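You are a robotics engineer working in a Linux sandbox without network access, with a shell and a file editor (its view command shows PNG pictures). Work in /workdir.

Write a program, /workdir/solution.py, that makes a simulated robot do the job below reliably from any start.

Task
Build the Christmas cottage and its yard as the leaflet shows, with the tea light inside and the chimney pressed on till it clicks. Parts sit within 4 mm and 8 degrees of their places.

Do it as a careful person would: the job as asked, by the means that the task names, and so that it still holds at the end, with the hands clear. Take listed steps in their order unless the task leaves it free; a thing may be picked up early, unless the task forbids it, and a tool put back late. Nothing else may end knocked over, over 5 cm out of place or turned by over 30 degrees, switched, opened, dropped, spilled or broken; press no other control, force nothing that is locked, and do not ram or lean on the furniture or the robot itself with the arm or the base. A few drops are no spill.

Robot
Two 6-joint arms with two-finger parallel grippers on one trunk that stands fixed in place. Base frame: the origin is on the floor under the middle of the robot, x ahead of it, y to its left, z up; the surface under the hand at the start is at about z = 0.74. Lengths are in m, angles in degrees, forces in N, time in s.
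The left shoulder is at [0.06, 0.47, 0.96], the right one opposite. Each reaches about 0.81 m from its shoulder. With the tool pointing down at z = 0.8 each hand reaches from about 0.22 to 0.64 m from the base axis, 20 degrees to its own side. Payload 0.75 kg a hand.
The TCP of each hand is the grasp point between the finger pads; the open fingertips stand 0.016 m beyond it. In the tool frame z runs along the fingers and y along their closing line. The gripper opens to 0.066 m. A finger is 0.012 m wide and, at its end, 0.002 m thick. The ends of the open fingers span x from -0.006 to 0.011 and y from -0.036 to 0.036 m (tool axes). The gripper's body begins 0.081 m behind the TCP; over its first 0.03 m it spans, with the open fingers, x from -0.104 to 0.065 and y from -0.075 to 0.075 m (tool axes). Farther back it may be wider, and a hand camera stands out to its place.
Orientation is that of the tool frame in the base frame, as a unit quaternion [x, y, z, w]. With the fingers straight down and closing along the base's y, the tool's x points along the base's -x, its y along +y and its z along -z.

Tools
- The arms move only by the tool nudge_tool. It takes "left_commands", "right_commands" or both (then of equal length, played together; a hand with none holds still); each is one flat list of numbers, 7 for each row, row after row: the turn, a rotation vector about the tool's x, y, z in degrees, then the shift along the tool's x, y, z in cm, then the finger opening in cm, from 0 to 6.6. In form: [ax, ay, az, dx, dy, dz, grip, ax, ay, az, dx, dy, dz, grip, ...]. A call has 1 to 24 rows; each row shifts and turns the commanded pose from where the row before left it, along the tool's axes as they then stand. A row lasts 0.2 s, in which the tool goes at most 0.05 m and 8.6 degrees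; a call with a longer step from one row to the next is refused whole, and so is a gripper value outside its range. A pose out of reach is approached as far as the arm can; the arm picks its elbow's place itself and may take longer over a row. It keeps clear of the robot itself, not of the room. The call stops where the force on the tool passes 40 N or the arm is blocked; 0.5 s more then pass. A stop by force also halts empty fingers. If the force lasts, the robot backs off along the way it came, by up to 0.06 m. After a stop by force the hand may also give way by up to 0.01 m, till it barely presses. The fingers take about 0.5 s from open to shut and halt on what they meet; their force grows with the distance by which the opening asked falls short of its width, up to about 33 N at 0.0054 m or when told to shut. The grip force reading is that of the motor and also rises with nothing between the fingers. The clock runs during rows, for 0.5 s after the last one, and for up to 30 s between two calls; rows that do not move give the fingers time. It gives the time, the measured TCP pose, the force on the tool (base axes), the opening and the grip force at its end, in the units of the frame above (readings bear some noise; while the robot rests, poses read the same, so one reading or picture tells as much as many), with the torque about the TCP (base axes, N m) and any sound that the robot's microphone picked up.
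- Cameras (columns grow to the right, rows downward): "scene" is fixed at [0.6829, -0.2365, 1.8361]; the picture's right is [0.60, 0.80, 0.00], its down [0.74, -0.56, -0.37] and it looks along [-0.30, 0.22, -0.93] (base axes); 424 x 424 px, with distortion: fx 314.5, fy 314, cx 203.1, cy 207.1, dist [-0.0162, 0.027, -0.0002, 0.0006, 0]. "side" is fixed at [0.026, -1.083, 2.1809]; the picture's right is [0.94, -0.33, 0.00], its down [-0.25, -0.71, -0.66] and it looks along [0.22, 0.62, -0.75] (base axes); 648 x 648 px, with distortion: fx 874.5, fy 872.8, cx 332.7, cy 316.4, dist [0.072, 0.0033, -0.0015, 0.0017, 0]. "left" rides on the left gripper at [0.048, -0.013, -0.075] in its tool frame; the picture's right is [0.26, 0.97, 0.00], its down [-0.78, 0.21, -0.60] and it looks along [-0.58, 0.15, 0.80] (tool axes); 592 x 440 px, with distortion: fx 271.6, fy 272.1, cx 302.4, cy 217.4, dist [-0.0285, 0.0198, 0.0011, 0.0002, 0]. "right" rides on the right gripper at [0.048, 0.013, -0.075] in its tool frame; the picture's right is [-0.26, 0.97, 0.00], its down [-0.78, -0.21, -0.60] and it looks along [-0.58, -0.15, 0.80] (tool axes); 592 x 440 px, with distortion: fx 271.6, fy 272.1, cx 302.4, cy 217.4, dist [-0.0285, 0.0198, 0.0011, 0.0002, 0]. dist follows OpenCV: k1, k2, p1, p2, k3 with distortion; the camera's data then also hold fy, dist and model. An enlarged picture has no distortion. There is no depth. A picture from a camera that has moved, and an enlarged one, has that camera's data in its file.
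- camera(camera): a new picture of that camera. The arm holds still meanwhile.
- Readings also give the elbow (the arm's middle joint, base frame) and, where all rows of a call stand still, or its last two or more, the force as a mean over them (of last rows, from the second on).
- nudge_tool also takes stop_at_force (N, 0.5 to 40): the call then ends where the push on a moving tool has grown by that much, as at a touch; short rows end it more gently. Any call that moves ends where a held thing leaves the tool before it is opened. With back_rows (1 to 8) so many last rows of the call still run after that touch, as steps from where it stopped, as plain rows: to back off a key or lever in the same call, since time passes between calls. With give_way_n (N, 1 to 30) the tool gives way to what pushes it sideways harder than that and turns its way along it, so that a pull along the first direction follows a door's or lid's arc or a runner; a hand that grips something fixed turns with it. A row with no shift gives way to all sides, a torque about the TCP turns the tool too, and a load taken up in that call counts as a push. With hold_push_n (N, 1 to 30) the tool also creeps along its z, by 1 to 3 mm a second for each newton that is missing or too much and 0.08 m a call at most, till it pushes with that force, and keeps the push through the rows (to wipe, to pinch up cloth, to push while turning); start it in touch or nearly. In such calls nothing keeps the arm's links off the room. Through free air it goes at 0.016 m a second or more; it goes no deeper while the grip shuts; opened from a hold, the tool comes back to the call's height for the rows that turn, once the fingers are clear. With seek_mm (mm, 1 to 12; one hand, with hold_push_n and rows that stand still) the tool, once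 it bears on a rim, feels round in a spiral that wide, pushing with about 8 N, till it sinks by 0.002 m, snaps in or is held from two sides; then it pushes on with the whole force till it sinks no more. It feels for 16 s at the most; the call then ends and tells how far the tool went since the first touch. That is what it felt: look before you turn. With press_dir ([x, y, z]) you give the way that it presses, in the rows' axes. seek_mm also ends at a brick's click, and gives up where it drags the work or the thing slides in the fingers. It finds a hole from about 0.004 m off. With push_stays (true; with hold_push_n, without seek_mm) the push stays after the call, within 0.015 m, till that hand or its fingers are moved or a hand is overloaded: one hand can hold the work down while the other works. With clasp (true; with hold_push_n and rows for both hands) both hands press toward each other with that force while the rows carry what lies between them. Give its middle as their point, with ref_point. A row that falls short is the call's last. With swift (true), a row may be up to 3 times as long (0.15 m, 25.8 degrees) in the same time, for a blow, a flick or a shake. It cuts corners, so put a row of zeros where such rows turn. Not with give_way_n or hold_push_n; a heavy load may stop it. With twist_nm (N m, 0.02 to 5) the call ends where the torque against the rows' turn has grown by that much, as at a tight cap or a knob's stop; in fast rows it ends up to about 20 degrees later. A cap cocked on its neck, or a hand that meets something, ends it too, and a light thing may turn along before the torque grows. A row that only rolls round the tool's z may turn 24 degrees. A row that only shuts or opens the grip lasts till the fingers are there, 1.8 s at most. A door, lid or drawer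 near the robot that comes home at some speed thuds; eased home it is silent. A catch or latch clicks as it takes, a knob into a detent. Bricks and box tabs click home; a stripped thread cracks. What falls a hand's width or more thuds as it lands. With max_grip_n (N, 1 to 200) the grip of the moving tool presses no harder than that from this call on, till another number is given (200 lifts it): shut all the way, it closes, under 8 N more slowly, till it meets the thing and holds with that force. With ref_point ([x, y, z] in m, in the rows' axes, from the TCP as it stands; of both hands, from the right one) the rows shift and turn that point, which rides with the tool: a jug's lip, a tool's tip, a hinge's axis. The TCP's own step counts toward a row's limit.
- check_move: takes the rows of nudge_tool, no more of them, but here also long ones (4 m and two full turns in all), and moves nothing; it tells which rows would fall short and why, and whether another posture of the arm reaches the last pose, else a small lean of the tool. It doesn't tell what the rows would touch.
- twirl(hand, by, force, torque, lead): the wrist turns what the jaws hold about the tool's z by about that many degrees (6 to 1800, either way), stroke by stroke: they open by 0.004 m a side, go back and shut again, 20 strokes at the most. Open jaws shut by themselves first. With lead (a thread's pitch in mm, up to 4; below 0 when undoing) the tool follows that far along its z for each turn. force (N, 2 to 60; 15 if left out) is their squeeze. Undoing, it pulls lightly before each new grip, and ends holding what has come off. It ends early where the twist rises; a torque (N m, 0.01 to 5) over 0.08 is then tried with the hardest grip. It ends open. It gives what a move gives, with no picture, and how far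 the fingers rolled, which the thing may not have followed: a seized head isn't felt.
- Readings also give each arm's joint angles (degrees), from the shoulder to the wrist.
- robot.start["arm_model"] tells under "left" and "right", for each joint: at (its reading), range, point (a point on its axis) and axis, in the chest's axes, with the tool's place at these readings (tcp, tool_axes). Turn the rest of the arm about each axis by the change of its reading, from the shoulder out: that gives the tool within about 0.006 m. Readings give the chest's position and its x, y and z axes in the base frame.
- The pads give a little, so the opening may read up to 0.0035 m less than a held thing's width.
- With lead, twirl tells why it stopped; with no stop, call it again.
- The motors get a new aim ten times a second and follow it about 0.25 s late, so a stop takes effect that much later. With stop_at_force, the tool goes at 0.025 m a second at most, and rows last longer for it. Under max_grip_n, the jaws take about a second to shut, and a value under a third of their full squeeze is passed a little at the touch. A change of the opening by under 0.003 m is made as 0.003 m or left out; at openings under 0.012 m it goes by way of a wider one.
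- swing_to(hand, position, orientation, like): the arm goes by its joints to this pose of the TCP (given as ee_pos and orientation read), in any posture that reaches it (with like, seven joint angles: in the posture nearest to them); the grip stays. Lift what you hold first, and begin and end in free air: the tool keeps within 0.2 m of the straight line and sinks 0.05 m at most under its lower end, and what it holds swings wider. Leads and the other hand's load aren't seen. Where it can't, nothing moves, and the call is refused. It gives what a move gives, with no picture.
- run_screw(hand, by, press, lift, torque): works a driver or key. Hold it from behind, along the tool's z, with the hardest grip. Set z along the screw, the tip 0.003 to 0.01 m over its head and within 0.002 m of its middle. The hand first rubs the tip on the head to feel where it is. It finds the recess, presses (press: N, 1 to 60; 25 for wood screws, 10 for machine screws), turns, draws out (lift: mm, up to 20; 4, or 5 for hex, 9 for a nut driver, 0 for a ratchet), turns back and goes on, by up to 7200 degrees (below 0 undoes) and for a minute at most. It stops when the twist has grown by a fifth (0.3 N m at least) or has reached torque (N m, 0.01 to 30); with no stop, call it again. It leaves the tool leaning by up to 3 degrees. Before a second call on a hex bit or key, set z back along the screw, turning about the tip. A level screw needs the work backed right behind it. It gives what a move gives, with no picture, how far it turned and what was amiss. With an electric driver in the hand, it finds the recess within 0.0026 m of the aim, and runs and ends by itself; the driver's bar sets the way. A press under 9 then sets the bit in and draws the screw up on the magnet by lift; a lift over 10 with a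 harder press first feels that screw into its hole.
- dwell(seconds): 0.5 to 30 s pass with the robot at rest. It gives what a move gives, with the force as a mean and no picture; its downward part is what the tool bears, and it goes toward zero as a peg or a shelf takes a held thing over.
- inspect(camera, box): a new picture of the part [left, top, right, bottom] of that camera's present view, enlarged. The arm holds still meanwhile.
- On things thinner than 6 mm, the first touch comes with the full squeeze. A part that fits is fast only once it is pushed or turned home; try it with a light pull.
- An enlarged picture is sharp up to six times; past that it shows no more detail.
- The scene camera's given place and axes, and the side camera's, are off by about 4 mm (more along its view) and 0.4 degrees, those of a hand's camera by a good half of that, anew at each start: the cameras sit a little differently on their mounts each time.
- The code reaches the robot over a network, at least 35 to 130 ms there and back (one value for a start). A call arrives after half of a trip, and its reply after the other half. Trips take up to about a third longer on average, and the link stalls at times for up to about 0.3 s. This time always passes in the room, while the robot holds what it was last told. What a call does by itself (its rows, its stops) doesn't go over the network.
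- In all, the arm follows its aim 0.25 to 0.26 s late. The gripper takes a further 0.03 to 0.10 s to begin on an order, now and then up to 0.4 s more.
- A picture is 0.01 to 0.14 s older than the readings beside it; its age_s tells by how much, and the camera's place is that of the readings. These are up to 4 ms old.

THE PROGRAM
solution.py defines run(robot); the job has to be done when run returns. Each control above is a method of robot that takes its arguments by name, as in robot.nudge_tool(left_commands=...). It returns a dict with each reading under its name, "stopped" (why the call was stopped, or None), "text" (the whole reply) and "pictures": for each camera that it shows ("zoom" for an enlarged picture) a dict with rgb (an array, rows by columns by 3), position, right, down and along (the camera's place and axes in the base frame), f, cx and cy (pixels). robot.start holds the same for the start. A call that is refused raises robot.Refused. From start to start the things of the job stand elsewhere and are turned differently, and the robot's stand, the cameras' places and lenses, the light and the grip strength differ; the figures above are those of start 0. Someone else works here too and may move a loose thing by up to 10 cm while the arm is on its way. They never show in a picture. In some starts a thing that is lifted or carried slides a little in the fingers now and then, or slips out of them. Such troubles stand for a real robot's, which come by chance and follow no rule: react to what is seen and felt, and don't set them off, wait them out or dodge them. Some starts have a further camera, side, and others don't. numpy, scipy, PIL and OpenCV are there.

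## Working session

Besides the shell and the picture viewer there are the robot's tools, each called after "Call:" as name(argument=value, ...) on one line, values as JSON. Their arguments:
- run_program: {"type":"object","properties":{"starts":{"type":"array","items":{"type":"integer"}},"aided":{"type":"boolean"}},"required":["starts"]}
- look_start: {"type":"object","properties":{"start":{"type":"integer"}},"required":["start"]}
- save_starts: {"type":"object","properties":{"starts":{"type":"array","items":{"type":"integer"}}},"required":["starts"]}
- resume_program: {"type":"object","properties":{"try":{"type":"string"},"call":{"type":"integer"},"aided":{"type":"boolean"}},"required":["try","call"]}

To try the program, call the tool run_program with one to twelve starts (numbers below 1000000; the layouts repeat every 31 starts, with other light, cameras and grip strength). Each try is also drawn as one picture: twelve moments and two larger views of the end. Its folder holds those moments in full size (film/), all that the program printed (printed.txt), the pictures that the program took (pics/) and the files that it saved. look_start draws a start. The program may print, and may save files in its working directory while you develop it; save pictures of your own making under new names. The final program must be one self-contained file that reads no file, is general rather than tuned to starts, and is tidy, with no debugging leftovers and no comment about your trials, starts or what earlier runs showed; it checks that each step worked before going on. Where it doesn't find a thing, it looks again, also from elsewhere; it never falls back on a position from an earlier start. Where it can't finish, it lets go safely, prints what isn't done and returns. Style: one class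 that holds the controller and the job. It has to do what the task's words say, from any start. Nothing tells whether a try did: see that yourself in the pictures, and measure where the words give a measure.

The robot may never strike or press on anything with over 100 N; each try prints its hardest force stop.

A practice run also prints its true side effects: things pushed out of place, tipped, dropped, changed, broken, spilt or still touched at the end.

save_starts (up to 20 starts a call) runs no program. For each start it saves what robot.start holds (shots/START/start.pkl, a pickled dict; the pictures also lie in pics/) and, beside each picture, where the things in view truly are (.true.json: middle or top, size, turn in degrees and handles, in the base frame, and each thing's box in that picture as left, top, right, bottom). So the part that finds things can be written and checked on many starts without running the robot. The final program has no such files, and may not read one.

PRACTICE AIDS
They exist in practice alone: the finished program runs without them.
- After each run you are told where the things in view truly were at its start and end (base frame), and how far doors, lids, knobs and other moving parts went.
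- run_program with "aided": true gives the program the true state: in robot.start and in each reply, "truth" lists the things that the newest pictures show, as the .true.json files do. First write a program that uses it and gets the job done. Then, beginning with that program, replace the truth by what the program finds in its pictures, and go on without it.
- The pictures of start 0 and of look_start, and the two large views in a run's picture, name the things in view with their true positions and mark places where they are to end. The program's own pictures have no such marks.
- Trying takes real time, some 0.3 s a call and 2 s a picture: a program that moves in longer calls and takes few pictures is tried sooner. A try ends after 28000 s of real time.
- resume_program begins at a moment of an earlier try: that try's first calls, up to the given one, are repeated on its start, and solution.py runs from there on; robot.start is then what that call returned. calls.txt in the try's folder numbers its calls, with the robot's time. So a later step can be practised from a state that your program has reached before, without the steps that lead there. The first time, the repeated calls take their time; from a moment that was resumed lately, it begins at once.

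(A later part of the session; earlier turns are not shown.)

```bash
cd /workdir && cat src/a_geom.py src/b_shapes.py
```

```text
"""Builds the Christmas cottage kit with two arms."""
from contextlib import suppress
from itertools import accumulate, islice, product
from types import SimpleNamespace as Record

import cv2
import numpy as np
from scipy import linalg, ndimage
from scipy.spatial import ConvexHull
from scipy.spatial.transform import Rotation

MM = 0.001
DEG = np.pi / 180
X, Y, Z = np.eye(3)


# ---------------------------------------------------------------- poses

def turn(vector):
    """The rotation matrix of a rotation vector."""
    return cv2.Rodrigues(np.asarray(vector, float))[0]


def turn_of(matrix):
    """The rotation vector of a rotation matrix."""
    return Rotation.from_matrix(matrix).as_rotvec()


def pose(rotation=None, position=(0, 0, 0)):
    result = np.eye(4)
    if rotation is not None:
        result[:3, :3] = rotation
    result[:3, 3] = position
    return result


def flat(x, y, z=0.0, yaw=0.0):
    """An upright pose, from millimetres and degrees."""
    return pose(turn(Z * yaw * DEG), np.array([x, y, z]) * MM)


def inverse(frame):
    return pose(frame[:3, :3].T, -frame[:3, :3].T @ frame[:3, 3])


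def carry(frame, points):
    return np.asarray(points) @ frame[:3, :3].T + frame[:3, 3]


def shifted(frame, by):
    return pose(frame[:3, :3], frame[:3, 3] + by)


def twisted(frame, twist):
    """The frame shifted by twist[:3] and turned about its own origin by twist[3:]."""
    return pose(turn(twist[3:]) @ frame[:3, :3], frame[:3, 3] + twist[:3])


def twist_between(first, second):
    return np.r_[second[:3, 3] - first[:3, 3], turn_of(second[:3, :3] @ first[:3, :3].T)]


def norm(vector):
    return np.linalg.norm(vector, axis=-1)


def unit(vector):
    return vector / (norm(vector)[..., None] + 1e-12)


def tip_over(first, second):
    """The shortest rotation that takes one direction into another."""
    axis = np.cross(first, second)
    return turn(unit(axis) * np.arctan2(norm(axis), first @ second))


def lever(offset):
    """The matrix that refers a twist to a point which lies at this offset."""
    result = np.eye(6)
    result[:3, 3:] = np.cross(np.eye(3), offset).T
    return result


def both(rotation):
    """The matrix that turns both halves of a twist."""
    return np.kron(np.eye(2), rotation)


def between(first, second, share):
    return twisted(first, share * twist_between(first, second))


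def yaw_of(frame):
    return np.arctan2(frame[1, 0], frame[0, 0])


# ---------------------------------------------------------------- the arms' kinematics

SIDE = {"left": 1, "right": -1}
UPPER_ARM = np.array([0.05955, 0, 0.3])
FOREARM, HAND = 0.3, 0.1997
JOINT_LOW = np.array([-175, -104, 2, -175, -105, -175]) * DEG
JOINT_HIGH = np.array([175, 70, 178, 175, 126, 175]) * DEG
DOWN = np.diag([-1.0, 1.0, -1.0])


def shoulder(hand):
    return np.array([0.06, 0.47 * SIDE[hand], 0.96])


def chain(hand, joints):
    """The tool's pose, and each joint's point and axis."""
    upward = -SIDE[hand] * Z
    rotation, position, points, axes = np.eye(3), shoulder(hand), [], []
    for angle, axis, link in zip(joints, (upward, Y, Y, upward, Y, upward),
                                 (0 * Z, UPPER_ARM, FOREARM * Z, 0 * Z, 0 * Z, HAND * Z)):
        points.append(position)
        axes.append(rotation @ axis)
        rotation = rotation @ turn(axis * angle)
        position = position + rotation @ link
    return pose(rotation, position), np.array(points), np.array(axes)


def tool_at(hand, joints):
    return chain(hand, joints)[0]


def joints_for(hand, tool):
    """The elbow-up joint angles for a tool pose, or None where it is too far."""
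    sign, upper = -SIDE[hand], norm(UPPER_ARM)
    wrist = tool[:3, 3] - HAND * tool[:3, 2] - shoulder(hand)
    cosine = (wrist @ wrist - upper ** 2 - FOREARM ** 2) / (2 * upper * FOREARM)
    if abs(cosine) > 1:
        return None
    bend, crank = np.arccos(cosine), np.arctan2(UPPER_ARM[0], UPPER_ARM[2])
    waist = np.arctan2(wrist[1], wrist[0])
    lift = (np.arctan2(norm(wrist[:2]), wrist[2]) - crank
            - np.arctan2(FOREARM * np.sin(bend), upper + FOREARM * cosine))
    rest = (turn(Z * waist) @ turn(Y * (lift + bend + crank))).T @ tool[:3, :3]
    return np.array([sign * waist, lift, bend + crank, sign * np.arctan2(rest[1, 2], rest[0, 2]),
                     np.arccos(np.clip(rest[2, 2], -1, 1)), sign * np.arctan2(rest[2, 1], -rest[2, 0])])


# ---------------------------------------------------------------- shapes, in millimetres

COLOURS = {
    "hand": (56, 56, 56), "table": (110, 122, 110), "board": (148, 132, 112), "snow": (198, 198, 198),
    "floor": (189, 167, 134), "stone": (153, 148, 142), "hole": (33, 33, 33), "brass": (174, 150, 108),
    "walnut": (87, 68, 59), "pane": (165, 136, 82), "door": (98, 46, 40), "slate": (91, 102, 94),
    "pine": (150, 128, 98), "wax": (200, 198, 188), "flame": (190, 162, 100), "brick": (152, 87, 74),
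    "iron": (65, 63, 63), "tip": (52, 52, 52), "green": (62, 78, 64), "pink": (139, 98, 96), "red": (102, 54, 52),
    "board side": (84, 73, 63), "snow side": (122, 122, 121),
}
MATERIAL = {name: index for index, name in enumerate(COLOURS)}
PALETTE = np.array(list(COLOURS.values()), float)
BRISTLY = [MATERIAL[name] for name in ("green", "pink", "red")]
ALIKE = [(MATERIAL["snow"], MATERIAL["wax"]), (MATERIAL["board"], MATERIAL["pine"])]  # told apart only by light and shade
GROUNDS = [MATERIAL[name] for name in ("table", "board", "snow")]
WHITES = [MATERIAL[name] for name in ("snow", "wax")]
SHADED = [MATERIAL[name] for name in ("board side", "snow side")]


def solid(material, corners, traced=True):
    """A convex body: its bounding planes, its triangles, and points along its edges."""
    corners = np.asarray(corners, float) * MM
    hull = ConvexHull(corners)
    _, first, face = np.unique(np.round(hull.equations, 6) + 0.0, axis=0, return_index=True, return_inverse=True)
    planes, marks = hull.equations[first], []
    for index, triangle in enumerate(hull.simplices):
        for corner, other in enumerate(hull.neighbors[index]):
            if other > index and face[other] != face[index]:
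                start, end = corners[np.delete(triangle, corner)]
                length = norm(end - start)
                count = int(np.ceil(length / (1.5 * MM)))
                marks += [np.r_[start + (end - start) * (step + 0.5) / count, (end - start) / length,
                                planes[face[index], :3], planes[face[other], :3], length / count,
                                MATERIAL[material]] for step in range(count)]
    low, high = corners.min(0), corners.max(0)
    return Record(material=MATERIAL[material], planes=planes, corners=corners[hull.vertices], low=low, high=high,
                  middle=(low + high) / 2, radius=norm(corners - (low + high) / 2).max(), marks=np.array(marks),
                  triangles=corners[hull.simplices], normals=hull.equations[:, :3], area=hull.area, traced=traced)


def outside(body, points):
    """About how far points lie outside a convex body."""
    return (points @ body.planes[:, :3].T + body.planes[:, 3]).max(-1)


def patches(solids, count=240):
    """Samples of the outer surface, as rows of: point, normal times area, material."""
    rows, random, whole = [], np.random.default_rng(0), sum(body.area for body in solids)
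    for body in solids:
        number = max(int(count * body.area / whole), 4)
        sizes = np.cumsum(norm(np.cross(*np.diff(body.triangles, axis=1).transpose(1, 0, 2))))
        chosen = np.searchsorted(sizes, (np.arange(number) + 0.5) / number * sizes[-1])
        points = np.einsum("nk,nkd->nd", random.dirichlet(np.ones(3), number), body.triangles[chosen])
        bare = np.all([outside(other, points + 0.05 * MM * body.normals[chosen]) > 0 for other in solids], 0)
        rows.append(np.c_[points, body.normals[chosen] * body.area / number, np.full(number, body.material)][bare])
    return np.vstack(rows)


def box(material, xs, ys, zs, traced=True):
    return solid(material, [(x, y, z) for x in xs for y in ys for z in zs], traced)


def lathe(material, profile, x=0.0, y=0.0, sides=24, traced=True):
    """A body of revolution, from (radius, height) pairs."""
    angles = (np.arange(sides) + 0.5) * 2 * np.pi / sides
    return solid(material, [(x + r * np.cos(a), y + r * np.sin(a), z) for r, z in profile for a in angles], traced)


def ball(material, radius, height):
    return lathe(material, [(radius * np.cos(a), height + radius * np.sin(a)) for a in np.arange(-80, 81, 16) * DEG])


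def peg(radius, x=0.0, material="pine"):
    return lathe(material, [(radius - 1, -12), (radius, -11), (radius, 0)], x, sides=16)


def bore(radius, x, y):
    return lathe("hole", [(radius, 0), (radius, 0.1)], x, y, sides=16)


def socket(x, y):
    return box("hole", (x - 5.2, x + 5.2), (y - 5.2, y + 5.2), (0, 0.1))


def slab(material, outline, thickness):
    """A flat body, from its outline in x and z."""
    return solid(material, [(x, side * thickness / 2, z) for x, z in outline for side in (-1, 1)])


def shape(*solids):
    marks = np.vstack([body.marks for body in solids if body.traced] or [np.zeros((0, 14))])
    skin = np.vstack([body.corners for body in solids] + [body.marks[:, :3] for body in solids])
    skin = skin[np.unique(np.round(skin / (3 * MM)), axis=0, return_index=True)[1]]
    middle = (skin.min(0) + skin.max(0)) / 2
    return Record(solids=solids, points=marks[:, 0:3], along=marks[:, 3:6], faces=(marks[:, 6:9], marks[:, 9:12]),
                  length=marks[:, 12], material=marks[:, 13].astype(int),
                  lot=np.arange(len(marks)) * 0.6180339887 % 1, skin=skin, middle=middle,
                  radius=norm(skin - middle).max(), middles=np.array([body.middle for body in solids]),
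                  radii=np.array([body.radius for body in solids]), patches=patches(solids))


def plate(material, outline, thickness):
    """A board. Its sides are mostly in shade, and only the edges of its top are sharp."""
    return (solid(material, [(x, y, z) for x, y in outline for z in (-0.1, 0)]),
            solid(material + " side", [(x, y, z) for x, y in outline for z in (-thickness, -0.1)], False))


def window(x, z, width=16.6, height=24.6):
    return [box(material, (x - width / 2 + rim, x + width / 2 - rim), (-depth, depth),
                (z - height / 2 + rim, z + height / 2 - rim)) for material, rim, depth in (("iron", 0, 2.1), ("pane", 1, 2.2))]


def flange(xs, ys):
    """A strip beside a post's groove, whose mouth flares."""
    return solid("walnut", [(x, y, z) for x in xs for y in ys for z in (0, 65)]
                 + [(np.sign(x) * max(abs(x), 4.4), np.sign(y) * max(abs(y), 4.4), 70) for x in xs for y in ys])


def tree(colour, radius, height):
    return shape(peg(3.5), lathe("pine", [(11, 0), (11, 13.5)]), lathe("pine", [(2, 13.5), (2, 18.5)], sides=6),
                 lathe(colour, [(radius, 18.5), (1.5, height)]))


SOCKETS = [(-53, -2), (53, -2), (53, 72), (-53, 72)]
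YARD_HOLES = {"green tree": (-103, 62), "pink tree": (-100, -20), "red tree": (103, 55),
              "snowman": (92, -35), "lamp": (-35, -48)}
BOARD_HOLES = {"green tree": (-90, 95), "pink tree": (-5, 95), "red tree": (80, 95),
               "snowman": (-15, 0), "lamp": (-90, 0)}
CLIPS = [(-105, -50), (-25, -50), (25, -50), (105, -50), (-109, 10), (-61, 10), (-109, 85), (-61, 85)]
OUTLINE = [(sx * x, sy * y) for x, y in ((130, 94), (122, 102)) for sx in (-1, 1) for sy in (-1, 1)]
SQUARE = [(x, y) for x in (-135, 135) for y in (-140, 140)]
STONE = [(10.3 * np.sin(a), -8 * np.cos(a)) for a in np.arange(7) * 2 * np.pi / 7]

FINGER = np.array([(x, y, z) for xs, ys, z in (((-3, 10), (-0.5, 2.5), 17.5), ((-19, 24), (2, 21), -32),
                                               ((-26, 33), (3, 29), -58), ((-22, 28), (3, 29), -90))
                   for x in xs for y in ys])
FINGERTIP = np.array([(-1.2, 0, 17.2), (8.8, 0, 17.2), (-1.2, 1.4, 17.2), (8.8, 1.4, 17.2),
                      (-17.3, 4.2, -30), (22.3, 4.2, -30), (-17.3, 19.8, -30), (18.75, 19.8, -30)])


def fingertip(side):
    body = solid("tip", FINGERTIP * [1, side, 1])
    body.marks = body.marks[body.marks[:, 2] > -24 * MM]
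    return shape(body)


SHAPES = {
    "finger": shape(solid("hand", FINGER, False)),
    "other finger": shape(solid("hand", FINGER * [1, -1, 1], False)),
    "fingertip": fingertip(1), "other fingertip": fingertip(-1),
    "palm": shape(box("hand", (-28, 30), (-76, 76), (-135, -81), False),
                  box("hand", (-106, -28), (-25, 25), (-165, -88), False),
                  box("hand", (-35, 35), (-36, 36), (-240, -135), False)),
    "lens": shape(box("hand", (30, 67), (-29, 29), (-102, -68), False)),
    "forearm": shape(box("hand", (-32, 32), (-32, 32), (-330, 30), False)),
    "backdrop": shape(box("table", (-900, 900), (-900, 900), (200, 220), False)),
    "base": shape(
        *plate("snow", OUTLINE, 20),
        box("floor", (-44, 44), (7, 63), (0, 0.1)),
        lathe("brass", [(23.5, 0), (23.5, 5)], 0, 35),
        *[solid("stone", [(x + u, y + v, z) for u, v in STONE for z in (0, 0.1)])
          for x, y in ((2, -20), (-2, -42), (2, -64), (-2, -86))],
        *[socket(x, y) for x, y in SOCKETS],
        *[bore(3.8, x, y) for x, y in YARD_HOLES.values()],
        *[bore(3.4, x, -86) for x in (-86, -30, 30, 86)]),
    "rack": shape(*plate("board", SQUARE, 18), *[socket(x, -110) for x in (-100, -34, 32, 98)],
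                  *[box("board", (x - 5, x + 5), (y + 2.4 * side, y + 8.4 * side), (0, 15), False)
                    for x, y in CLIPS for side in (-1, 1)]),
    "board": shape(*plate("board", SQUARE, 18),
                   *[bore(3.8, x, y) for x, y in BOARD_HOLES.values()],
                   *[bore(3.4, x, y) for x in (47, 103) for y in (-50, -105)]),
    "post": shape(box("walnut", (-9, 4), (-9, 4), (0, 70)), flange((4, 9), (-9, -2.4)), flange((-9, -2.4), (4, 9)),
                  flange((2.4, 9), (2.4, 9)), box("pine", (-4.9, 4.9), (-4.9, 4.9), (-15, 0))),
    "gable": shape(slab("snow", [(-32.2, 0), (32.2, 0), (32.2, 83), (0, 108.2), (-32.2, 83)], 4),
                   *window(0, 37), *window(0, 77.7, 13.6, 13.6)),
    "window wall": shape(box("snow", (-48, 48), (-2, 2), (0, 70)),
                         *[body for x in (-28, 0, 28) for body in window(x, 37)]),
    "door wall": shape(box("snow", (-48, 48), (-2, 2), (0, 70)), box("door", (-11, 11), (-2.5, 2.5), (1.5, 47.5)),
                       *[body for x in (-29, 29) for body in window(x, 37)]),
    "roof": shape(*[solid("slate", [(x, side * y, z) for x in (-70, 70) for y, z in ((58.4, 0), (60.6, 3.5), (0, 50.7), (0, 45.5))])
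                    for side in (-1, 1)],
                  box("walnut", (-70, 70), (-7, 7), (45.5, 60.5)), lathe("pine", [(3.5, 60.5), (3.5, 71.5), (2.5, 72.5)], sides=16)),
    "chimney": shape(lathe("brick", [(8.5, 0), (8.5, 26.5)]), lathe("snow", [(10.5, 26.5), (10.5, 31)]),
                     lathe("hole", [(4, -0.1), (4, 0)], sides=12, traced=False)),
    "tea light": shape(lathe("wax", [(19, 0), (19, 18)]),
                       lathe("flame", [(3, 18), (4.3, 24), (1, 36)], sides=12)),
    "green tree": tree("green", 17.6, 105), "red tree": tree("red", 15.8, 85), "pink tree": tree("pink", 15.6, 68),
    "snowman": shape(peg(3.5), ball("snow", 16, 15), ball("snow", 11.5, 38), lathe("red", [(10.5, 28), (10.5, 32)]),
                     lathe("iron", [(11, 47), (11, 49)]), lathe("iron", [(7, 49), (7.5, 60)])),
    "lamp": shape(peg(3.5, material="iron"), lathe("iron", [(8, 0), (7, 12), (3, 18)]),
                  lathe("iron", [(2.7, 18), (2.7, 60.2)], sides=12), lathe("flame", [(6, 60.2), (8.2, 76.2)]),
                  lathe("iron", [(9.5, 76.2), (9.5, 78.4), (1.5, 85)])),
    "fence": shape(*[box("pine", (x - 4.25, x + 4.25), (-4.25, 4.25), (0, 36)) for x in (-28, 28)],
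                   *[slab("pine", [(x - 3.4, 2), (x + 3.4, 2), (x + 3.4, 28.6), (x, 34.3), (x - 3.4, 28.6)], 5.7) for x in (-14, 0, 14)],
                   *[box("pine", (-36, 36), (-1.2, 1.2), (z - 2, z + 2)) for z in (9, 22.4)],
                   peg(3, -28), peg(3, 28)),
}


def thing(kind, frame, name=None):
    return Record(kind=kind, name=name or kind, shape=SHAPES[kind], pose=frame)


def fixture(body):
    """A part of the room. Only the points of other things are tried against it."""
    return Record(kind="room", name="room", pose=np.eye(4), shape=Record(
        solids=[body], skin=body.corners, middle=body.middle, radius=body.radius, middles=body.middle[None],
        radii=np.array([body.radius])))


def moved(item, frame):
    return Record(kind=item.kind, name=item.name, shape=item.shape, pose=frame)


def fingers(tool, opening):
    return [thing("finger", tool @ pose(None, Y * opening / 2)),
            thing("other finger", tool @ pose(None, -Y * opening / 2))]


def arm_things(hand, tool, opening):
    """The fingers, the palm, the forearm and the camera of an arm whose tool is there."""
    wrist = tool[:3, 3] - HAND * tool[:3, 2]
    joints = joints_for(hand, tool)
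    elbow = shoulder(hand) if joints is None else chain(hand, joints)[1][2]
    return fingers(tool, opening) + [thing("palm", tool), thing("forearm", pose(tip_over(Z, unit(wrist - elbow)), wrist)),
                                     thing("lens", tool)]


def gap(first, second, limit):
    """About how far apart two groups of things are, up to a limit."""
    for one in first:
        for other in second:
            if (norm(carry(one.pose, one.shape.middle) - carry(other.pose, other.shape.middle))
                    > one.shape.radius + other.shape.radius + limit):
                continue
            for hull, probe in ((one, other), (other, one)):
                points = carry(inverse(hull.pose) @ probe.pose, probe.shape.skin)
                low, high = points.min(0), points.max(0)
                for body in hull.shape.solids:
                    if np.all(low < body.high + limit) and np.all(high > body.low - limit):
                        near = points[np.all((points < body.high + limit) & (points > body.low - limit), 1)]
                        if len(near):
                            limit = min(limit, outside(body, near).min())
                            if limit <= 0:
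                                return limit
    return limit
```

```bash
cd /workdir && cat src/d_control.py
```

```text
# ---------------------------------------------------------------- the controller and the job

SAG = np.array([[0, 1.45, 0.45, 0, 0.1, 0], [0, 2, 1, 0, 0, 0]]) * DEG                  # at half a metre's reach, and per metre
PLAY = np.array([[0.16, 1.25, 0.4, 0.04, 0.15, 0.12], [0, 1.5, 0.3, 0, 0, 0]]) * DEG  # half the dead band, likewise
BREAKAWAY = np.array([0.15, 0.1, 0.3, 0.3, 0.4, 0.3]) * DEG                           # the step that takes up all the play
SCATTER = np.array([0.05, 0.17, 0.3, 0.1, 0.18, 0.1]) * DEG                           # of the lag, from move to move
STIFFNESS = np.array([43, 265, 227, 10, 37, 10])                                      # N m per radian
OFFSETS, STAND, LOCAL, MOUNT = (slice(start, start + 6) for start in range(0, 24, 6))
LOCAL_SPREAD = spread_of(1.0, 0.22)
ARM_SPREAD = linalg.block_diag(np.diag((np.array([1, 1, 1, 3, 2.5, 3]) * DEG) ** 2),
                               spread_of(5, 0.4), LOCAL_SPREAD, spread_of(2.5, 0.25))
ARM_DOUBT = 0.02 * ARM_SPREAD * (np.arange(24) < MOUNT.start)
SEATED = spread_of((0.6, 0.6, 0.3), (0.7, 0.7, 1.5))
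ROUGHLY = spread_of((12, 12, 0.4), (0.05, 0.05, 4))
WIDE, FULL_SQUEEZE = 0.066, 200
TABLE_TOP = 0.74
FINEST = 0.28 * MM                                            # the size of a pixel past which enlarging is of no use
PADS = np.array([3, 0, 8]) * MM                               # the middle of the pads, in the tool frame
TABLE_GRID = np.stack(np.meshgrid(np.arange(0.1, 1.0, 0.005), np.arange(-0.9, 0.9, 0.005), [TABLE_TOP]), -1)[:, :, 0]
OUTLOOKS = [(0.45, 0.28, 0.42, 55, 12), (0.38, 0.16, 0.32, 70, 40), (0.57, 0.2, 0.34, 58, 30),  # x, y, distance, angles
            (0.38, 0.45, 0.33, 70, 0), (0.62, 0.42, 0.35, 58, 0)]
BENCH = fixture(box("hand", (-300, 165), (-620, 620), (790, 836), False))             # on which the arms stand
NOWHERE = flat(0, 0, -5000)
HANDOVER_COST, STOPOVER_COST = 5, 5
FLAT_FOOTED = ("tea light", "chimney", "roof")
PANELS = ("gable", "window wall", "door wall")
TRIES = 5
ATTITUDES = Rotation.from_quat(np.random.default_rng(0).normal(size=(3000, 4))).as_matrix()


def grip_pose(point, depth, spin, tilt):
    """The tool's pose with a point that far from its fingertips. A positive tilt lowers the hand's camera."""
    rotation = turn(Z * spin * DEG) @ turn(-Y * tilt * DEG) @ DOWN
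    return pose(rotation, point - rotation @ [PADS[0], 0, 0.017 - depth])


def eye_pose(arm, target, distance, elevation, azimuth):
    """The tool's pose from which its camera sees a target past the fingers."""
    sight = turn(Z * azimuth * DEG) @ turn(Y * elevation * DEG) @ X
    rotation = turn(Z * (azimuth - 15 * SIDE[arm.hand]) * DEG) @ turn(Y * (elevation - 68) * DEG) @ DOWN
    return pose(rotation, target - sight * distance - rotation @ arm.lens[:3, 3])


def part(kind, entry, holds, turns, spins=(0, 180), play=8, gentle=None, ends=()):
    """How a kind of part is handled, from millimetres and degrees.

    entry: how far over its seat it begins to go in; holds: where it may be taken, each as x, z, its width there,
    the distance from the fingertips and a cost; turns: in how many ways round it fits; spins: from which
    sides it can be taken; play: the room that is left to each open finger; gentle: by their numbers, the squeeze
    for holds that are frail, or on a cone that would be squeezed out; ends: holds from its top to its foot, for
    when it lies, each as z, its length there and the distance from the fingertips.
    """
    tilts = [sign * tilt for tilt in (10, 20, 30, 45, 60, 75, 90, 105, 120, 135) for sign in (1, -1)] + [0]
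    ways = [(grip_pose(np.array([x, 0, z]) * MM, depth * MM, spin, tilt), width, cost + ((tilt - 15) / 35) ** 2, rank)
            for rank, (x, z, width, depth, cost) in enumerate(holds) for spin in ((0,) if turns > 4 else spins) for tilt in tilts]
    ways += [(pose(turn(X * side * DEG), Z * z * MM) @ grip_pose(Z * abs(tilt) / 14 * MM, depth * MM, spin, tilt), width, 5, len(holds))
             for z, width, depth in ends for spin in (0, 180)
             for side, tilt in ([(90, 0)] if turns > 4 else product((90, -90), (0, 20, -20, 40, -40)))]
    grips = [Record(pose=tool, width=width * MM, opening=min((width + 2 * play) * MM, WIDE), cost=cost, rank=rank,
                    squeeze=(gentle or {}).get(rank, FULL_SQUEEZE))
             for tool, width, cost, rank in ways if gap(fingers(tool, (width + 4) * MM), [thing(kind, np.eye(4))], MM) > 0]
    return Record(kind=kind, entry=entry * MM, grips=sorted(grips, key=lambda grip: grip.cost), turns=turns, round=turns > 4)


def altered(record, **changes):
    return Record(**{**vars(record), **changes})


PARTS = {handling.kind: handling for handling in (
    part("post", 15, [(0, 58, 18, 13, 0), (0, 25, 18, 3, 1)], 1, spins=(0, 90, 180, 270)),
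    part("gable", 70, [(0, 88, 4, 13, 0), (-20, 68, 4, 9, 1), (20, 68, 4, 9, 1)], 2),
    part("window wall", 70, [(0, 60, 4, 13, 0), (-30, 62, 4, 9, 1), (30, 62, 4, 9, 1)], 2),
    part("door wall", 70, [(0, 63, 4, 13, 0), (-30, 62, 4, 9, 1), (30, 62, 4, 9, 1)], 2),
    part("roof", 12, [(0, 55, 14, 6, 0), (-35, 55, 14, 6, 1), (35, 55, 14, 6, 1)], 2),
    part("fence", 12, [(0, 23, 6, 13, 0), (-28, 25, 9, 9, 1), (28, 25, 9, 9, 1)], 2, ends=[(18, 32, 2)]),
    part("tea light", 5, [(0, 13.5, 38, 5, 0), (0, 9, 38, 9, 1)], 24, play=7, gentle={0: 12, 1: 12}),
    part("chimney", 12, [(0, 28.5, 21, 7, 0), (0, 13, 17, 5, 1), (0, 6, 17, 5, 1)], 24, ends=[(15.5, 31, 4)]),
    part("green tree", 12, [(0, 20, 41, 7, 0), (0, 64, 25, 9, 0), (0, 88, 15, 8, 1.5), (0, 4, 22, 6, 2)], 24,
         play=9, gentle={1: 10, 2: 10}),
    part("red tree", 12, [(0, 20, 37, 7, 0), (0, 52, 25, 9, 0), (0, 71, 15, 8, 1.5), (0, 4, 22, 6, 2)], 24,
         play=9, gentle={1: 8, 2: 8}),
    part("pink tree", 12, [(0, 20, 33, 7, 0), (0, 40, 25, 9, 0), (0, 58, 14, 6, 5), (0, 4, 22, 6, 2)], 24,
         play=9, gentle={1: 5, 2: 5}),
    part("snowman", 12, [(0, 39, 23, 10, 0), (0, 15, 32, 8, 1), (0, 52, 22, 8, 1)], 24),
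    part("lamp", 12, [(0, 76, 19, 11, 0), (0, 7, 15, 5, 1), (0, 38, 5.4, 9, 1)], 24))}
BOARDS = ("base", "board", "rack")
STOCK = {
    "rack": [*[(f"post {index + 1}", "post", (x, -110)) for index, x in enumerate((98, 32, -34, -100))],
             ("gable 1", "gable", (-85, 10)), ("gable 2", "gable", (-85, 85)),
             ("door wall", "door wall", (-65, -50)), ("window wall", "window wall", (65, -50))],
    "board": [("snowman", "snowman", BOARD_HOLES["snowman"]), ("lamp", "lamp", BOARD_HOLES["lamp"]),
              ("fence 1", "fence", (75, -50)), ("fence 2", "fence", (75, -105))],
}
LOOSE = ("roof", "green tree", "pink tree", "red tree", "tea light", "chimney")
LEAFLET = [                                                   # picture by picture: each part, on what it goes, and where
    [(f"post {index + 1}", "base", flat(x, y, 0, 90 * index)) for index, (x, y) in enumerate(SOCKETS)],
    [("tea light", "base", flat(0, 35))],
    [("gable 1", "base", flat(53, 35, 0, 90)), ("gable 2", "base", flat(-53, 35, 0, 90))],
    [("window wall", "base", flat(0, 72))],
    [("door wall", "base", flat(0, -2))],
    [("roof", "base", flat(0, 35, 62))],
    [("chimney", "roof", flat(0, 0, 60.5))],
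    [(name, "base", flat(*YARD_HOLES[name])) for name in ("green tree", "pink tree", "red tree")],
    [(name, "base", flat(*YARD_HOLES[name])) for name in ("snowman", "lamp")],
    [("fence 1", "base", flat(-58, -86)), ("fence 2", "base", flat(58, -86))],
]
STEPS = sum(LEAFLET, [])


def stances(kind):
    """The ways in which a thing may rest: rotations, and for each how deep it sits in a hole."""
    if kind in BOARDS + ("roof",):
        ways = [(yaw, tilt, 0, 0) for yaw in range(0, 360, 10) for tilt in ((0, 12) if kind == "roof" else (0,))]
    else:
        spins, sink = ((0,) if PARTS[kind].round else (0, 90, 180, 270)), -SHAPES[kind].skin[:, 2].min()
        ways = [(yaw, tilt, spin, 0) for yaw in range(0, 360, 20) for tilt in (45, 90, 104, 135) for spin in spins]
        ways += [(yaw, tilt, 0, depth) for yaw in range(0, 360, 360 if PARTS[kind].round else 15)
                 for tilt, depth in ((0, 0), (0, sink), (180, 0))]
    ways = np.array(ways, float)
    return Rotation.from_euler("ZXZ", ways[:, :3], degrees=True).as_matrix(), ways[:, 3]


def ways_round(frame, turns):
    """The poses that a part with that much symmetry can't be told from; a round one's first has its y axis level."""
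    start = np.arctan2(frame[2, 1], frame[2, 0]) / DEG if turns > 4 else 0
    return [frame @ flat(0, 0, 0, start + 360 * index / turns) for index in range(turns)]


def tipping(first, second):
    """The twist from one pose to another, apart from any turn about their z axes."""
    return np.r_[second[:3, 3] - first[:3, 3], turn_of(tip_over(first[:3, 2], second[:3, 2]))]


def difference(kind, first, second):
    """The twist from one pose of a thing to another, apart from what its symmetry hides."""
    if kind in PARTS and PARTS[kind].round:
        return tipping(first, second)
    return min((twist_between(frame, second) for frame in ways_round(first, PARTS[kind].turns if kind in PARTS else 1)), key=norm)


def backed(tool, distance):
    return shifted(tool, -distance * tool[:3, 2])


def skin_of(item):
    return carry(item.pose, item.shape.skin)


def middle_of(item):
    return carry(item.pose, item.shape.middle)


class Trouble(Exception):
    """A step did not work."""


class Builder:
    """Keeps one joint estimate of the arms' errors and of all things' poses, and builds the kit by it."""

    def __init__(self, robot):
        self.robot, self.spread, self.things, self.fixed, self.arms = robot, np.zeros((0, 0)), {}, [], {}
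        self.moment, self.clicked = 0, False
        for hand in SIDE:
            self.arms[hand] = Record(hand=hand, slot=self.allot(ARM_SPREAD), error=np.zeros(24), joints=None, grip=WIDE, load=None)
        self.scene = Record(slot=self.allot(spread_of(6, 0.4)), error=np.zeros(6))
        self.read(robot.start)
        for hand, arm in self.arms.items():
            self.restart(arm)
            arm.lens = inverse(tool_at(hand, arm.joints)) @ view_of(robot.start["pictures"][hand]).pose

    # ------------------------------------------------------------ the estimate

    def allot(self, spread):
        start = len(self.spread)
        self.spread = linalg.block_diag(self.spread, spread)
        return slice(start, len(self.spread))

    def add(self, name, kind, frame, spread, parent=None):
        item = self.things[name] = thing(kind, frame, name)
        item.slot, item.holder, item.sure, item.done, item.faults = self.allot(spread), None, parent is not None, False, []
        self.put(item, frame, spread, parent)
        return item

    def rebind(self, item, slopes, spread):
        """From now on the item's error is these slopes times the other errors, plus one of its own."""
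        rows = slopes @ self.spread
        self.spread[item.slot], self.spread[:, item.slot] = rows, rows.T
        self.spread[item.slot, item.slot] = rows @ slopes.T + spread

    def put(self, item, frame, spread, parent=None):
        """Notes that the item stands there, as far as its parent stands where it is thought to."""
        self.rebind(item, self.slopes(parent, frame[:3, 3]), spread)
        item.pose, item.parent = frame, parent

    def loosen(self, item, spread):
        """Allows for a move of the item, and with it of all that stands on it."""
        slopes = np.zeros((len(self.spread), 6))
        for other in self.things.values():
            carrier = other
            while carrier and carrier is not item:
                carrier = carrier.parent
            if carrier:
                slopes[other.slot] = lever(other.pose[:3, 3] - item.pose[:3, 3])
        self.spread += slopes @ spread @ slopes.T

    def slopes(self, body, point):
        """How the errors move a thing, an arm's tool or nothing, as a twist at that point."""
        result = np.zeros((6, len(self.spread)))
        if body is None:
            return result
        if hasattr(body, "hand"):
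            _, points, axes = chain(body.hand, body.joints + body.error[OFFSETS])
            result[:, body.slot.start:body.slot.start + 18] = np.c_[
                np.c_[np.cross(axes, point - points), axes].T, lever(point - points[0]), lever(point - body.tool[:3, 3])]
            return result
        result = self.slopes(body.holder, point)
        if body.slot:
            result[:, body.slot] = lever(point - body.pose[:3, 3]) @ both(body.holder.tool[:3, :3] if body.holder else np.eye(3))
        return result

    def camera_slopes(self, shot, point):
        result = self.slopes(shot.arm, point)
        reach = lever(point - shot.views[0].pose[:3, 3])
        if shot.arm:
            result[:, shot.arm.slot.stop - 6:shot.arm.slot.stop] = reach @ both(shot.arm.tool[:3, :3])
        else:
            result[:, self.scene.slot] = reach
        return result

    def correct(self, slopes, expected, change, left):
        """Takes in a measurement: it changed something that had covariance `expected`, and `left` remains."""
        gain = self.spread @ slopes.T @ np.linalg.inv(expected)
        self.spread -= gain @ (expected - left) @ gain.T
        self.spread = (self.spread + self.spread.T) / 2
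        change = gain @ change
        for body in [*self.arms.values(), self.scene]:
            body.error = body.error + change[body.slot]
        for item in self.things.values():
            if not item.holder:
                item.pose = twisted(item.pose, change[item.slot])
            elif PARTS[item.kind].round or item.kind == "post":   # the flat pads tell a post's turn better than pictures do
                item.hold = twisted(item.hold, tipping(item.hold, twisted(item.hold, change[item.slot])))
            else:
                item.hold = twisted(item.hold, change[item.slot])
        self.refresh()

    def stand(self, arm):
        foot = pose(None, shoulder(arm.hand))
        return twisted(foot, arm.error[STAND]) @ inverse(foot)

    def true_tool(self, arm, joints):
        return twisted(self.stand(arm) @ tool_at(arm.hand, joints + arm.error[OFFSETS]), arm.error[LOCAL])

    def joints_to(self, arm, tool):
        """What the joints read when the tool truly is there, or None where it can't be."""
        joints = joints_for(arm.hand, inverse(self.stand(arm)) @ twisted(tool, -arm.error[LOCAL]))
        return None if joints is None else joints - arm.error[OFFSETS]

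    def refresh(self):
        for arm in self.arms.values():
            arm.tool = self.true_tool(arm, arm.joints)
            if arm.load:
                arm.load.pose = arm.tool @ arm.load.hold

    def note_joints(self, arm, reading):
        """Takes in a pose reading. What was known of the arm's local error fades as it moves on."""
        joints = joints_for(arm.hand, reading)
        if arm.joints is not None:
            keep = np.exp(-norm(joints - arm.joints) / 0.8)
            local = slice(arm.slot.start + LOCAL.start, arm.slot.start + LOCAL.stop)
            arm.error[LOCAL] *= keep
            self.spread[local] *= keep
            self.spread[:, local] *= keep
            self.spread[local, local] += (1 - keep ** 2) * LOCAL_SPREAD
        arm.joints = joints

    def read(self, reply):
        for hand, arm in self.arms.items():
            self.note_joints(arm, pose(Rotation.from_quat(reply[hand + "_orientation"]).as_matrix(), reply[hand + "_ee_pos"]))
            arm.opening = reply[hand + "_opening"]
        self.moment += 1
        self.clicked |= any(sound in reply["text"] for sound in ("snap", "click"))
        self.refresh()
        return reply

    # ------------------------------------------------------------ looking

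    def shoot(self, camera, box=None):
        reply = self.robot.inspect(camera=camera, box=box) if box else self.robot.camera(camera=camera)
        view = view_of(reply["pictures"]["zoom" if box else camera])
        shot = Record(camera=camera, arm=self.arms.get(camera), views=[view], given=view.pose, moment=self.moment)
        if shot.arm:
            self.note_joints(shot.arm, view.pose @ inverse(shot.arm.lens))
            self.refresh()
        return self.aimed(shot)

    def aimed(self, shot):
        """Gives the shot's views the camera's pose and the hands' poses as they are now thought to have been."""
        for view in shot.views:
            if not shot.arm:
                view.pose = twisted(shot.given, self.scene.error)
            if shot.moment == self.moment:
                view.hands = [piece for arm in self.arms.values() for piece in (
                    fingers(arm.tool, arm.opening) if arm is shot.arm else arm_things(arm.hand, arm.tool, arm.opening))]
                if shot.arm:
                    view.pose = shot.arm.tool @ twisted(shot.arm.lens, shot.arm.error[MOUNT])
        return shot

    def enlarge(self, shot, points):
        """Adds an enlarged picture of those points to the shot."""
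        view = shot.views[0]
        pixels = np.clip(project(view, points), 0, view.size - 1)
        finest = FINEST * view.focal[0] / norm(points.mean(0) - view.pose[:3, 3])
        size = view.size * np.clip(((np.ptp(pixels, axis=0) + 24) / view.size).max(), np.clip(finest, 1 / 6, 1), 1)
        corner = np.clip((pixels.min(0) + pixels.max(0) - size) / 2, 0, view.size - size)
        shot.views += self.shoot(shot.camera, [int(edge) for edge in (*corner, *(corner + size))]).views
        return self.aimed(shot)

    def others(self, *spared):
        """The room and all things but these."""
        return [item for item in [*self.things.values(), *self.fixed] if not any(item is other for other in spared)]

    def fit(self, shot, targets, others=None):
        """Finds the edges of some things in the shot, near where they are expected."""
        others, views = others or self.others(*targets), self.aimed(shot).views
        slopes = np.vstack([self.slopes(item, item.pose[:3, 3]) - self.camera_slopes(shot, item.pose[:3, 3])
                            for item in targets])
        expected = slopes @ self.spread @ slopes.T + np.kron(np.eye(len(targets)), spread_of(0.15, 0.1))
        start = search(views[0], others, targets, expected)
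        start = align(views[:1], others, targets, expected, start, (7, 4)).change
        result = align(views, others, targets, expected, start, (5, 2.5) if len(views) > 1 else (2.5,))
        return altered(result, slopes=slopes, expected=expected, share=(result.found + 4) / (result.seen + 4),
                       overall=(result.found.sum() + 15) / (result.seen.sum() + 20))

    def refit(self, shot, targets, result):
        """After a poor fit: tries with more doubt, and keeps that doubt if it gives a good one.

        Where two boards are amiss alike, the arm is to blame.
        """
        boards = sum(seen > 30 for item, seen in zip(targets, result.seen) if item.kind in BOARDS)
        for blame in (False, True)[:2 if shot.arm and boards > 1 else 1]:
            spread = self.spread.copy()
            self.doubt()
            if blame:
                self.spread[shot.arm.slot, shot.arm.slot] += 15 * ARM_DOUBT
            wider = self.fit(shot, targets)
            if wider.overall > max(result.overall + 0.1, 0.8):
                return wider
            self.spread = spread
        return result

    def observe(self, shot, targets, others=None):
        """Corrects the estimate by the things that show where expected; gives the share of their edges that is found.

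        For an arm that is still little known, only a clear fit counts.
        """
        result, turns = self.fit(shot, targets, others), self.slopes(shot.arm, 0 * Z)[3:]
        least = 0.78 if self.fixed and np.trace(turns @ self.spread @ turns.T) > (1.5 * DEG) ** 2 else 0
        if self.fixed and result.overall < 0.75:
            result = self.refit(shot, targets, result)
        shares, whole = {}, result.seen.sum()
        while True:
            shares.update({item.name: share for item, share, seen in zip(targets, result.share, result.seen) if seen >= 12})
            amiss = result.share < 0.48
            if not amiss.any() and result.found.sum() >= max(15, 0.35 * whole) and result.overall > least:
                self.correct(result.slopes, result.expected, result.change, result.spread)
                self.aimed(shot)
                return shares
            targets = [item for item, bad, seen in zip(targets, amiss, result.seen) if amiss.any() and seen and not bad]
            if not targets:
                return dict.fromkeys(shares, 0)
            result = self.fit(shot, targets, others)

    def observe_all(self, shots, targets=None):
        """Observes some things, or all whose poses are known, in each shot; gives each one's best share."""
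        found = [self.observe(shot, targets or [item for item in self.things.values() if item.sure]) for shot in shots]
        return {name: max(shares.get(name, 0) for shares in found) for name in set().union(*found)}

    def calibrate(self, arm):
        """Finds how the hand's camera sits, from the open fingertips in its picture."""
        shot = self.shoot(arm.hand)
        shot.moment, shot.views[0].hands = None, []
        tips = [thing(kind, arm.tool @ pose(None, side * Y * arm.opening / 2))
                for kind, side in (("fingertip", 1), ("other fingertip", -1))]
        for tip in tips:
            tip.holder, tip.slot = arm, None
        self.observe(shot, tips, [thing("backdrop", arm.tool)])

    # ------------------------------------------------------------ moving

    def send(self, arm, aims, rest=0, **options):
        """Plays one row for each of these joint aims, then some that stand still."""
        rows = []
        for joints in aims:
            step = inverse(arm.command) @ tool_at(arm.hand, joints)
            rows.append(np.round(np.r_[turn_of(step[:3, :3]) / DEG, step[:3, 3] * 100], 2))
            arm.command, arm.aim = arm.command @ pose(turn(rows[-1][:3] * DEG), rows[-1][3:] / 100), joints
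        rows = [[*map(float, row), round(arm.grip * 100, 2)] for row in rows + [np.zeros(6)] * rest]
        for start in range(0, len(rows), 24):
            reply = self.read(self.robot.nudge_tool(**{arm.hand + "_commands": sum(rows[start:start + 24], [])}, **options))
            if reply["stopped"]:
                self.restart(arm)
                break
        for other in self.arms.values():
            if other.load and other.opening < 1 * MM:
                item = self.unload(other, spread_of(20, 20))
                item.faults.append(item.grip.rank)
                item.sure, item.pose = False, pose(item.pose[:3, :3], [*item.pose[:2, 3], TABLE_TOP])
                raise Trouble(f"the {item.name} slipped out of the fingers")
        return reply

    def unload(self, arm, spread, parent=None):
        item = arm.load
        item.holder = arm.load = None
        self.put(item, item.pose, spread, parent)
        return item

    def restart(self, arm):
        """At the start and after a stop, the robot's command is about where the tool is."""
        arm.aim, arm.command = arm.joints, tool_at(arm.hand, arm.joints)
        arm.bias, arm.doubt, arm.synced = np.zeros(6), np.full(6, DEG ** 2), False

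    def swing(self, arm, goal):
        """Takes the arm through free air to a pose, after which the robot's command is exactly known."""
        joints = joints_for(arm.hand, goal)
        self.read(self.robot.swing_to(hand=arm.hand, position=goal[:3, 3].tolist(), like=np.insert(joints / DEG, 2, 0).tolist(),
                                      orientation=Rotation.from_matrix(goal[:3, :3]).as_quat().tolist()))
        arm.aim, arm.command, arm.bias, arm.synced = joints, goal, np.zeros(6), True

    def follow(self, arm, path, pace=0.035, rest=1, free=True, **options):
        """Takes the joints' readings along a path, making up for their sag and play; in free air it learns the rest."""
        aims, aim, last, first = [], arm.aim, arm.joints, arm.joints
        for joints in path:
            reach = [1, norm((chain(arm.hand, joints)[1][4] - shoulder(arm.hand))[:2]) - 0.5]
            way = np.clip((joints - last) / BREAKAWAY, -1, 1)
            goal = joints - arm.bias - reach @ SAG + way * (reach @ PLAY)
            step = twist_between(tool_at(arm.hand, aim), tool_at(arm.hand, goal))
            count = int(max(norm(step[:3]) / pace, norm(step[3:]) / (7 * DEG), norm(goal - aim) / (12 * DEG))) + 1
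            aims += [aim + (goal - aim) * (index + 1) / count for index in range(count)]
            aim, last = goal, joints
        reply = self.send(arm, aims, rest, **options)
        if free and not reply["stopped"]:
            arm.doubt += (0.2 * SCATTER) ** 2 + 4 * SCATTER ** 2 * min(norm(last - first), 1)
            gain = arm.doubt / (arm.doubt + SCATTER ** 2 + ((1 - np.abs(way)) * (reach @ PLAY)) ** 2)
            arm.bias, arm.doubt = arm.bias + gain * (arm.joints - last), arm.doubt * (1 - gain)
        return reply

    def line(self, arm, start, goal, pace=0.03):
        """The joints' readings along a straight line of the tool."""
        step = twist_between(start, goal)
        count = int(max(norm(step[:3]) / pace, norm(step[3:]) / (6.5 * DEG))) + 1
        path = [self.joints_to(arm, between(start, goal, (index + 1) / count)) for index in range(count)]
        if any(joints is None for joints in path):
            raise Trouble("a place is out of reach")
        return path

    def move(self, arm, goal, pace=0.03, **options):
        return self.follow(arm, self.line(arm, arm.tool, goal, pace), pace * 1.15, **options)

    def press(self, arm, start, force, shift):
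        """Bears down with about that force more than at the aim `start` with a shift, and with none sideways."""
        tool, points, axes = chain(arm.hand, arm.joints)
        start = start + np.linalg.solve(np.c_[np.cross(axes, tool[:3, 3] - points), axes].T, np.r_[shift, 0 * Z])
        goal = start - force * np.cross(axes, carry(tool, PADS) - points)[:, 2] / STIFFNESS
        count = int(norm(twist_between(arm.command, tool_at(arm.hand, goal))[:3]) / 0.005) + 1
        return self.send(arm, [arm.aim + (goal - arm.aim) * (index + 1) / count for index in range(count)], 1)

    def set_grip(self, arm, opening, **options):
        arm.grip = float(np.clip(opening, 0, WIDE))
        return self.send(arm, [], 3, **options)
```

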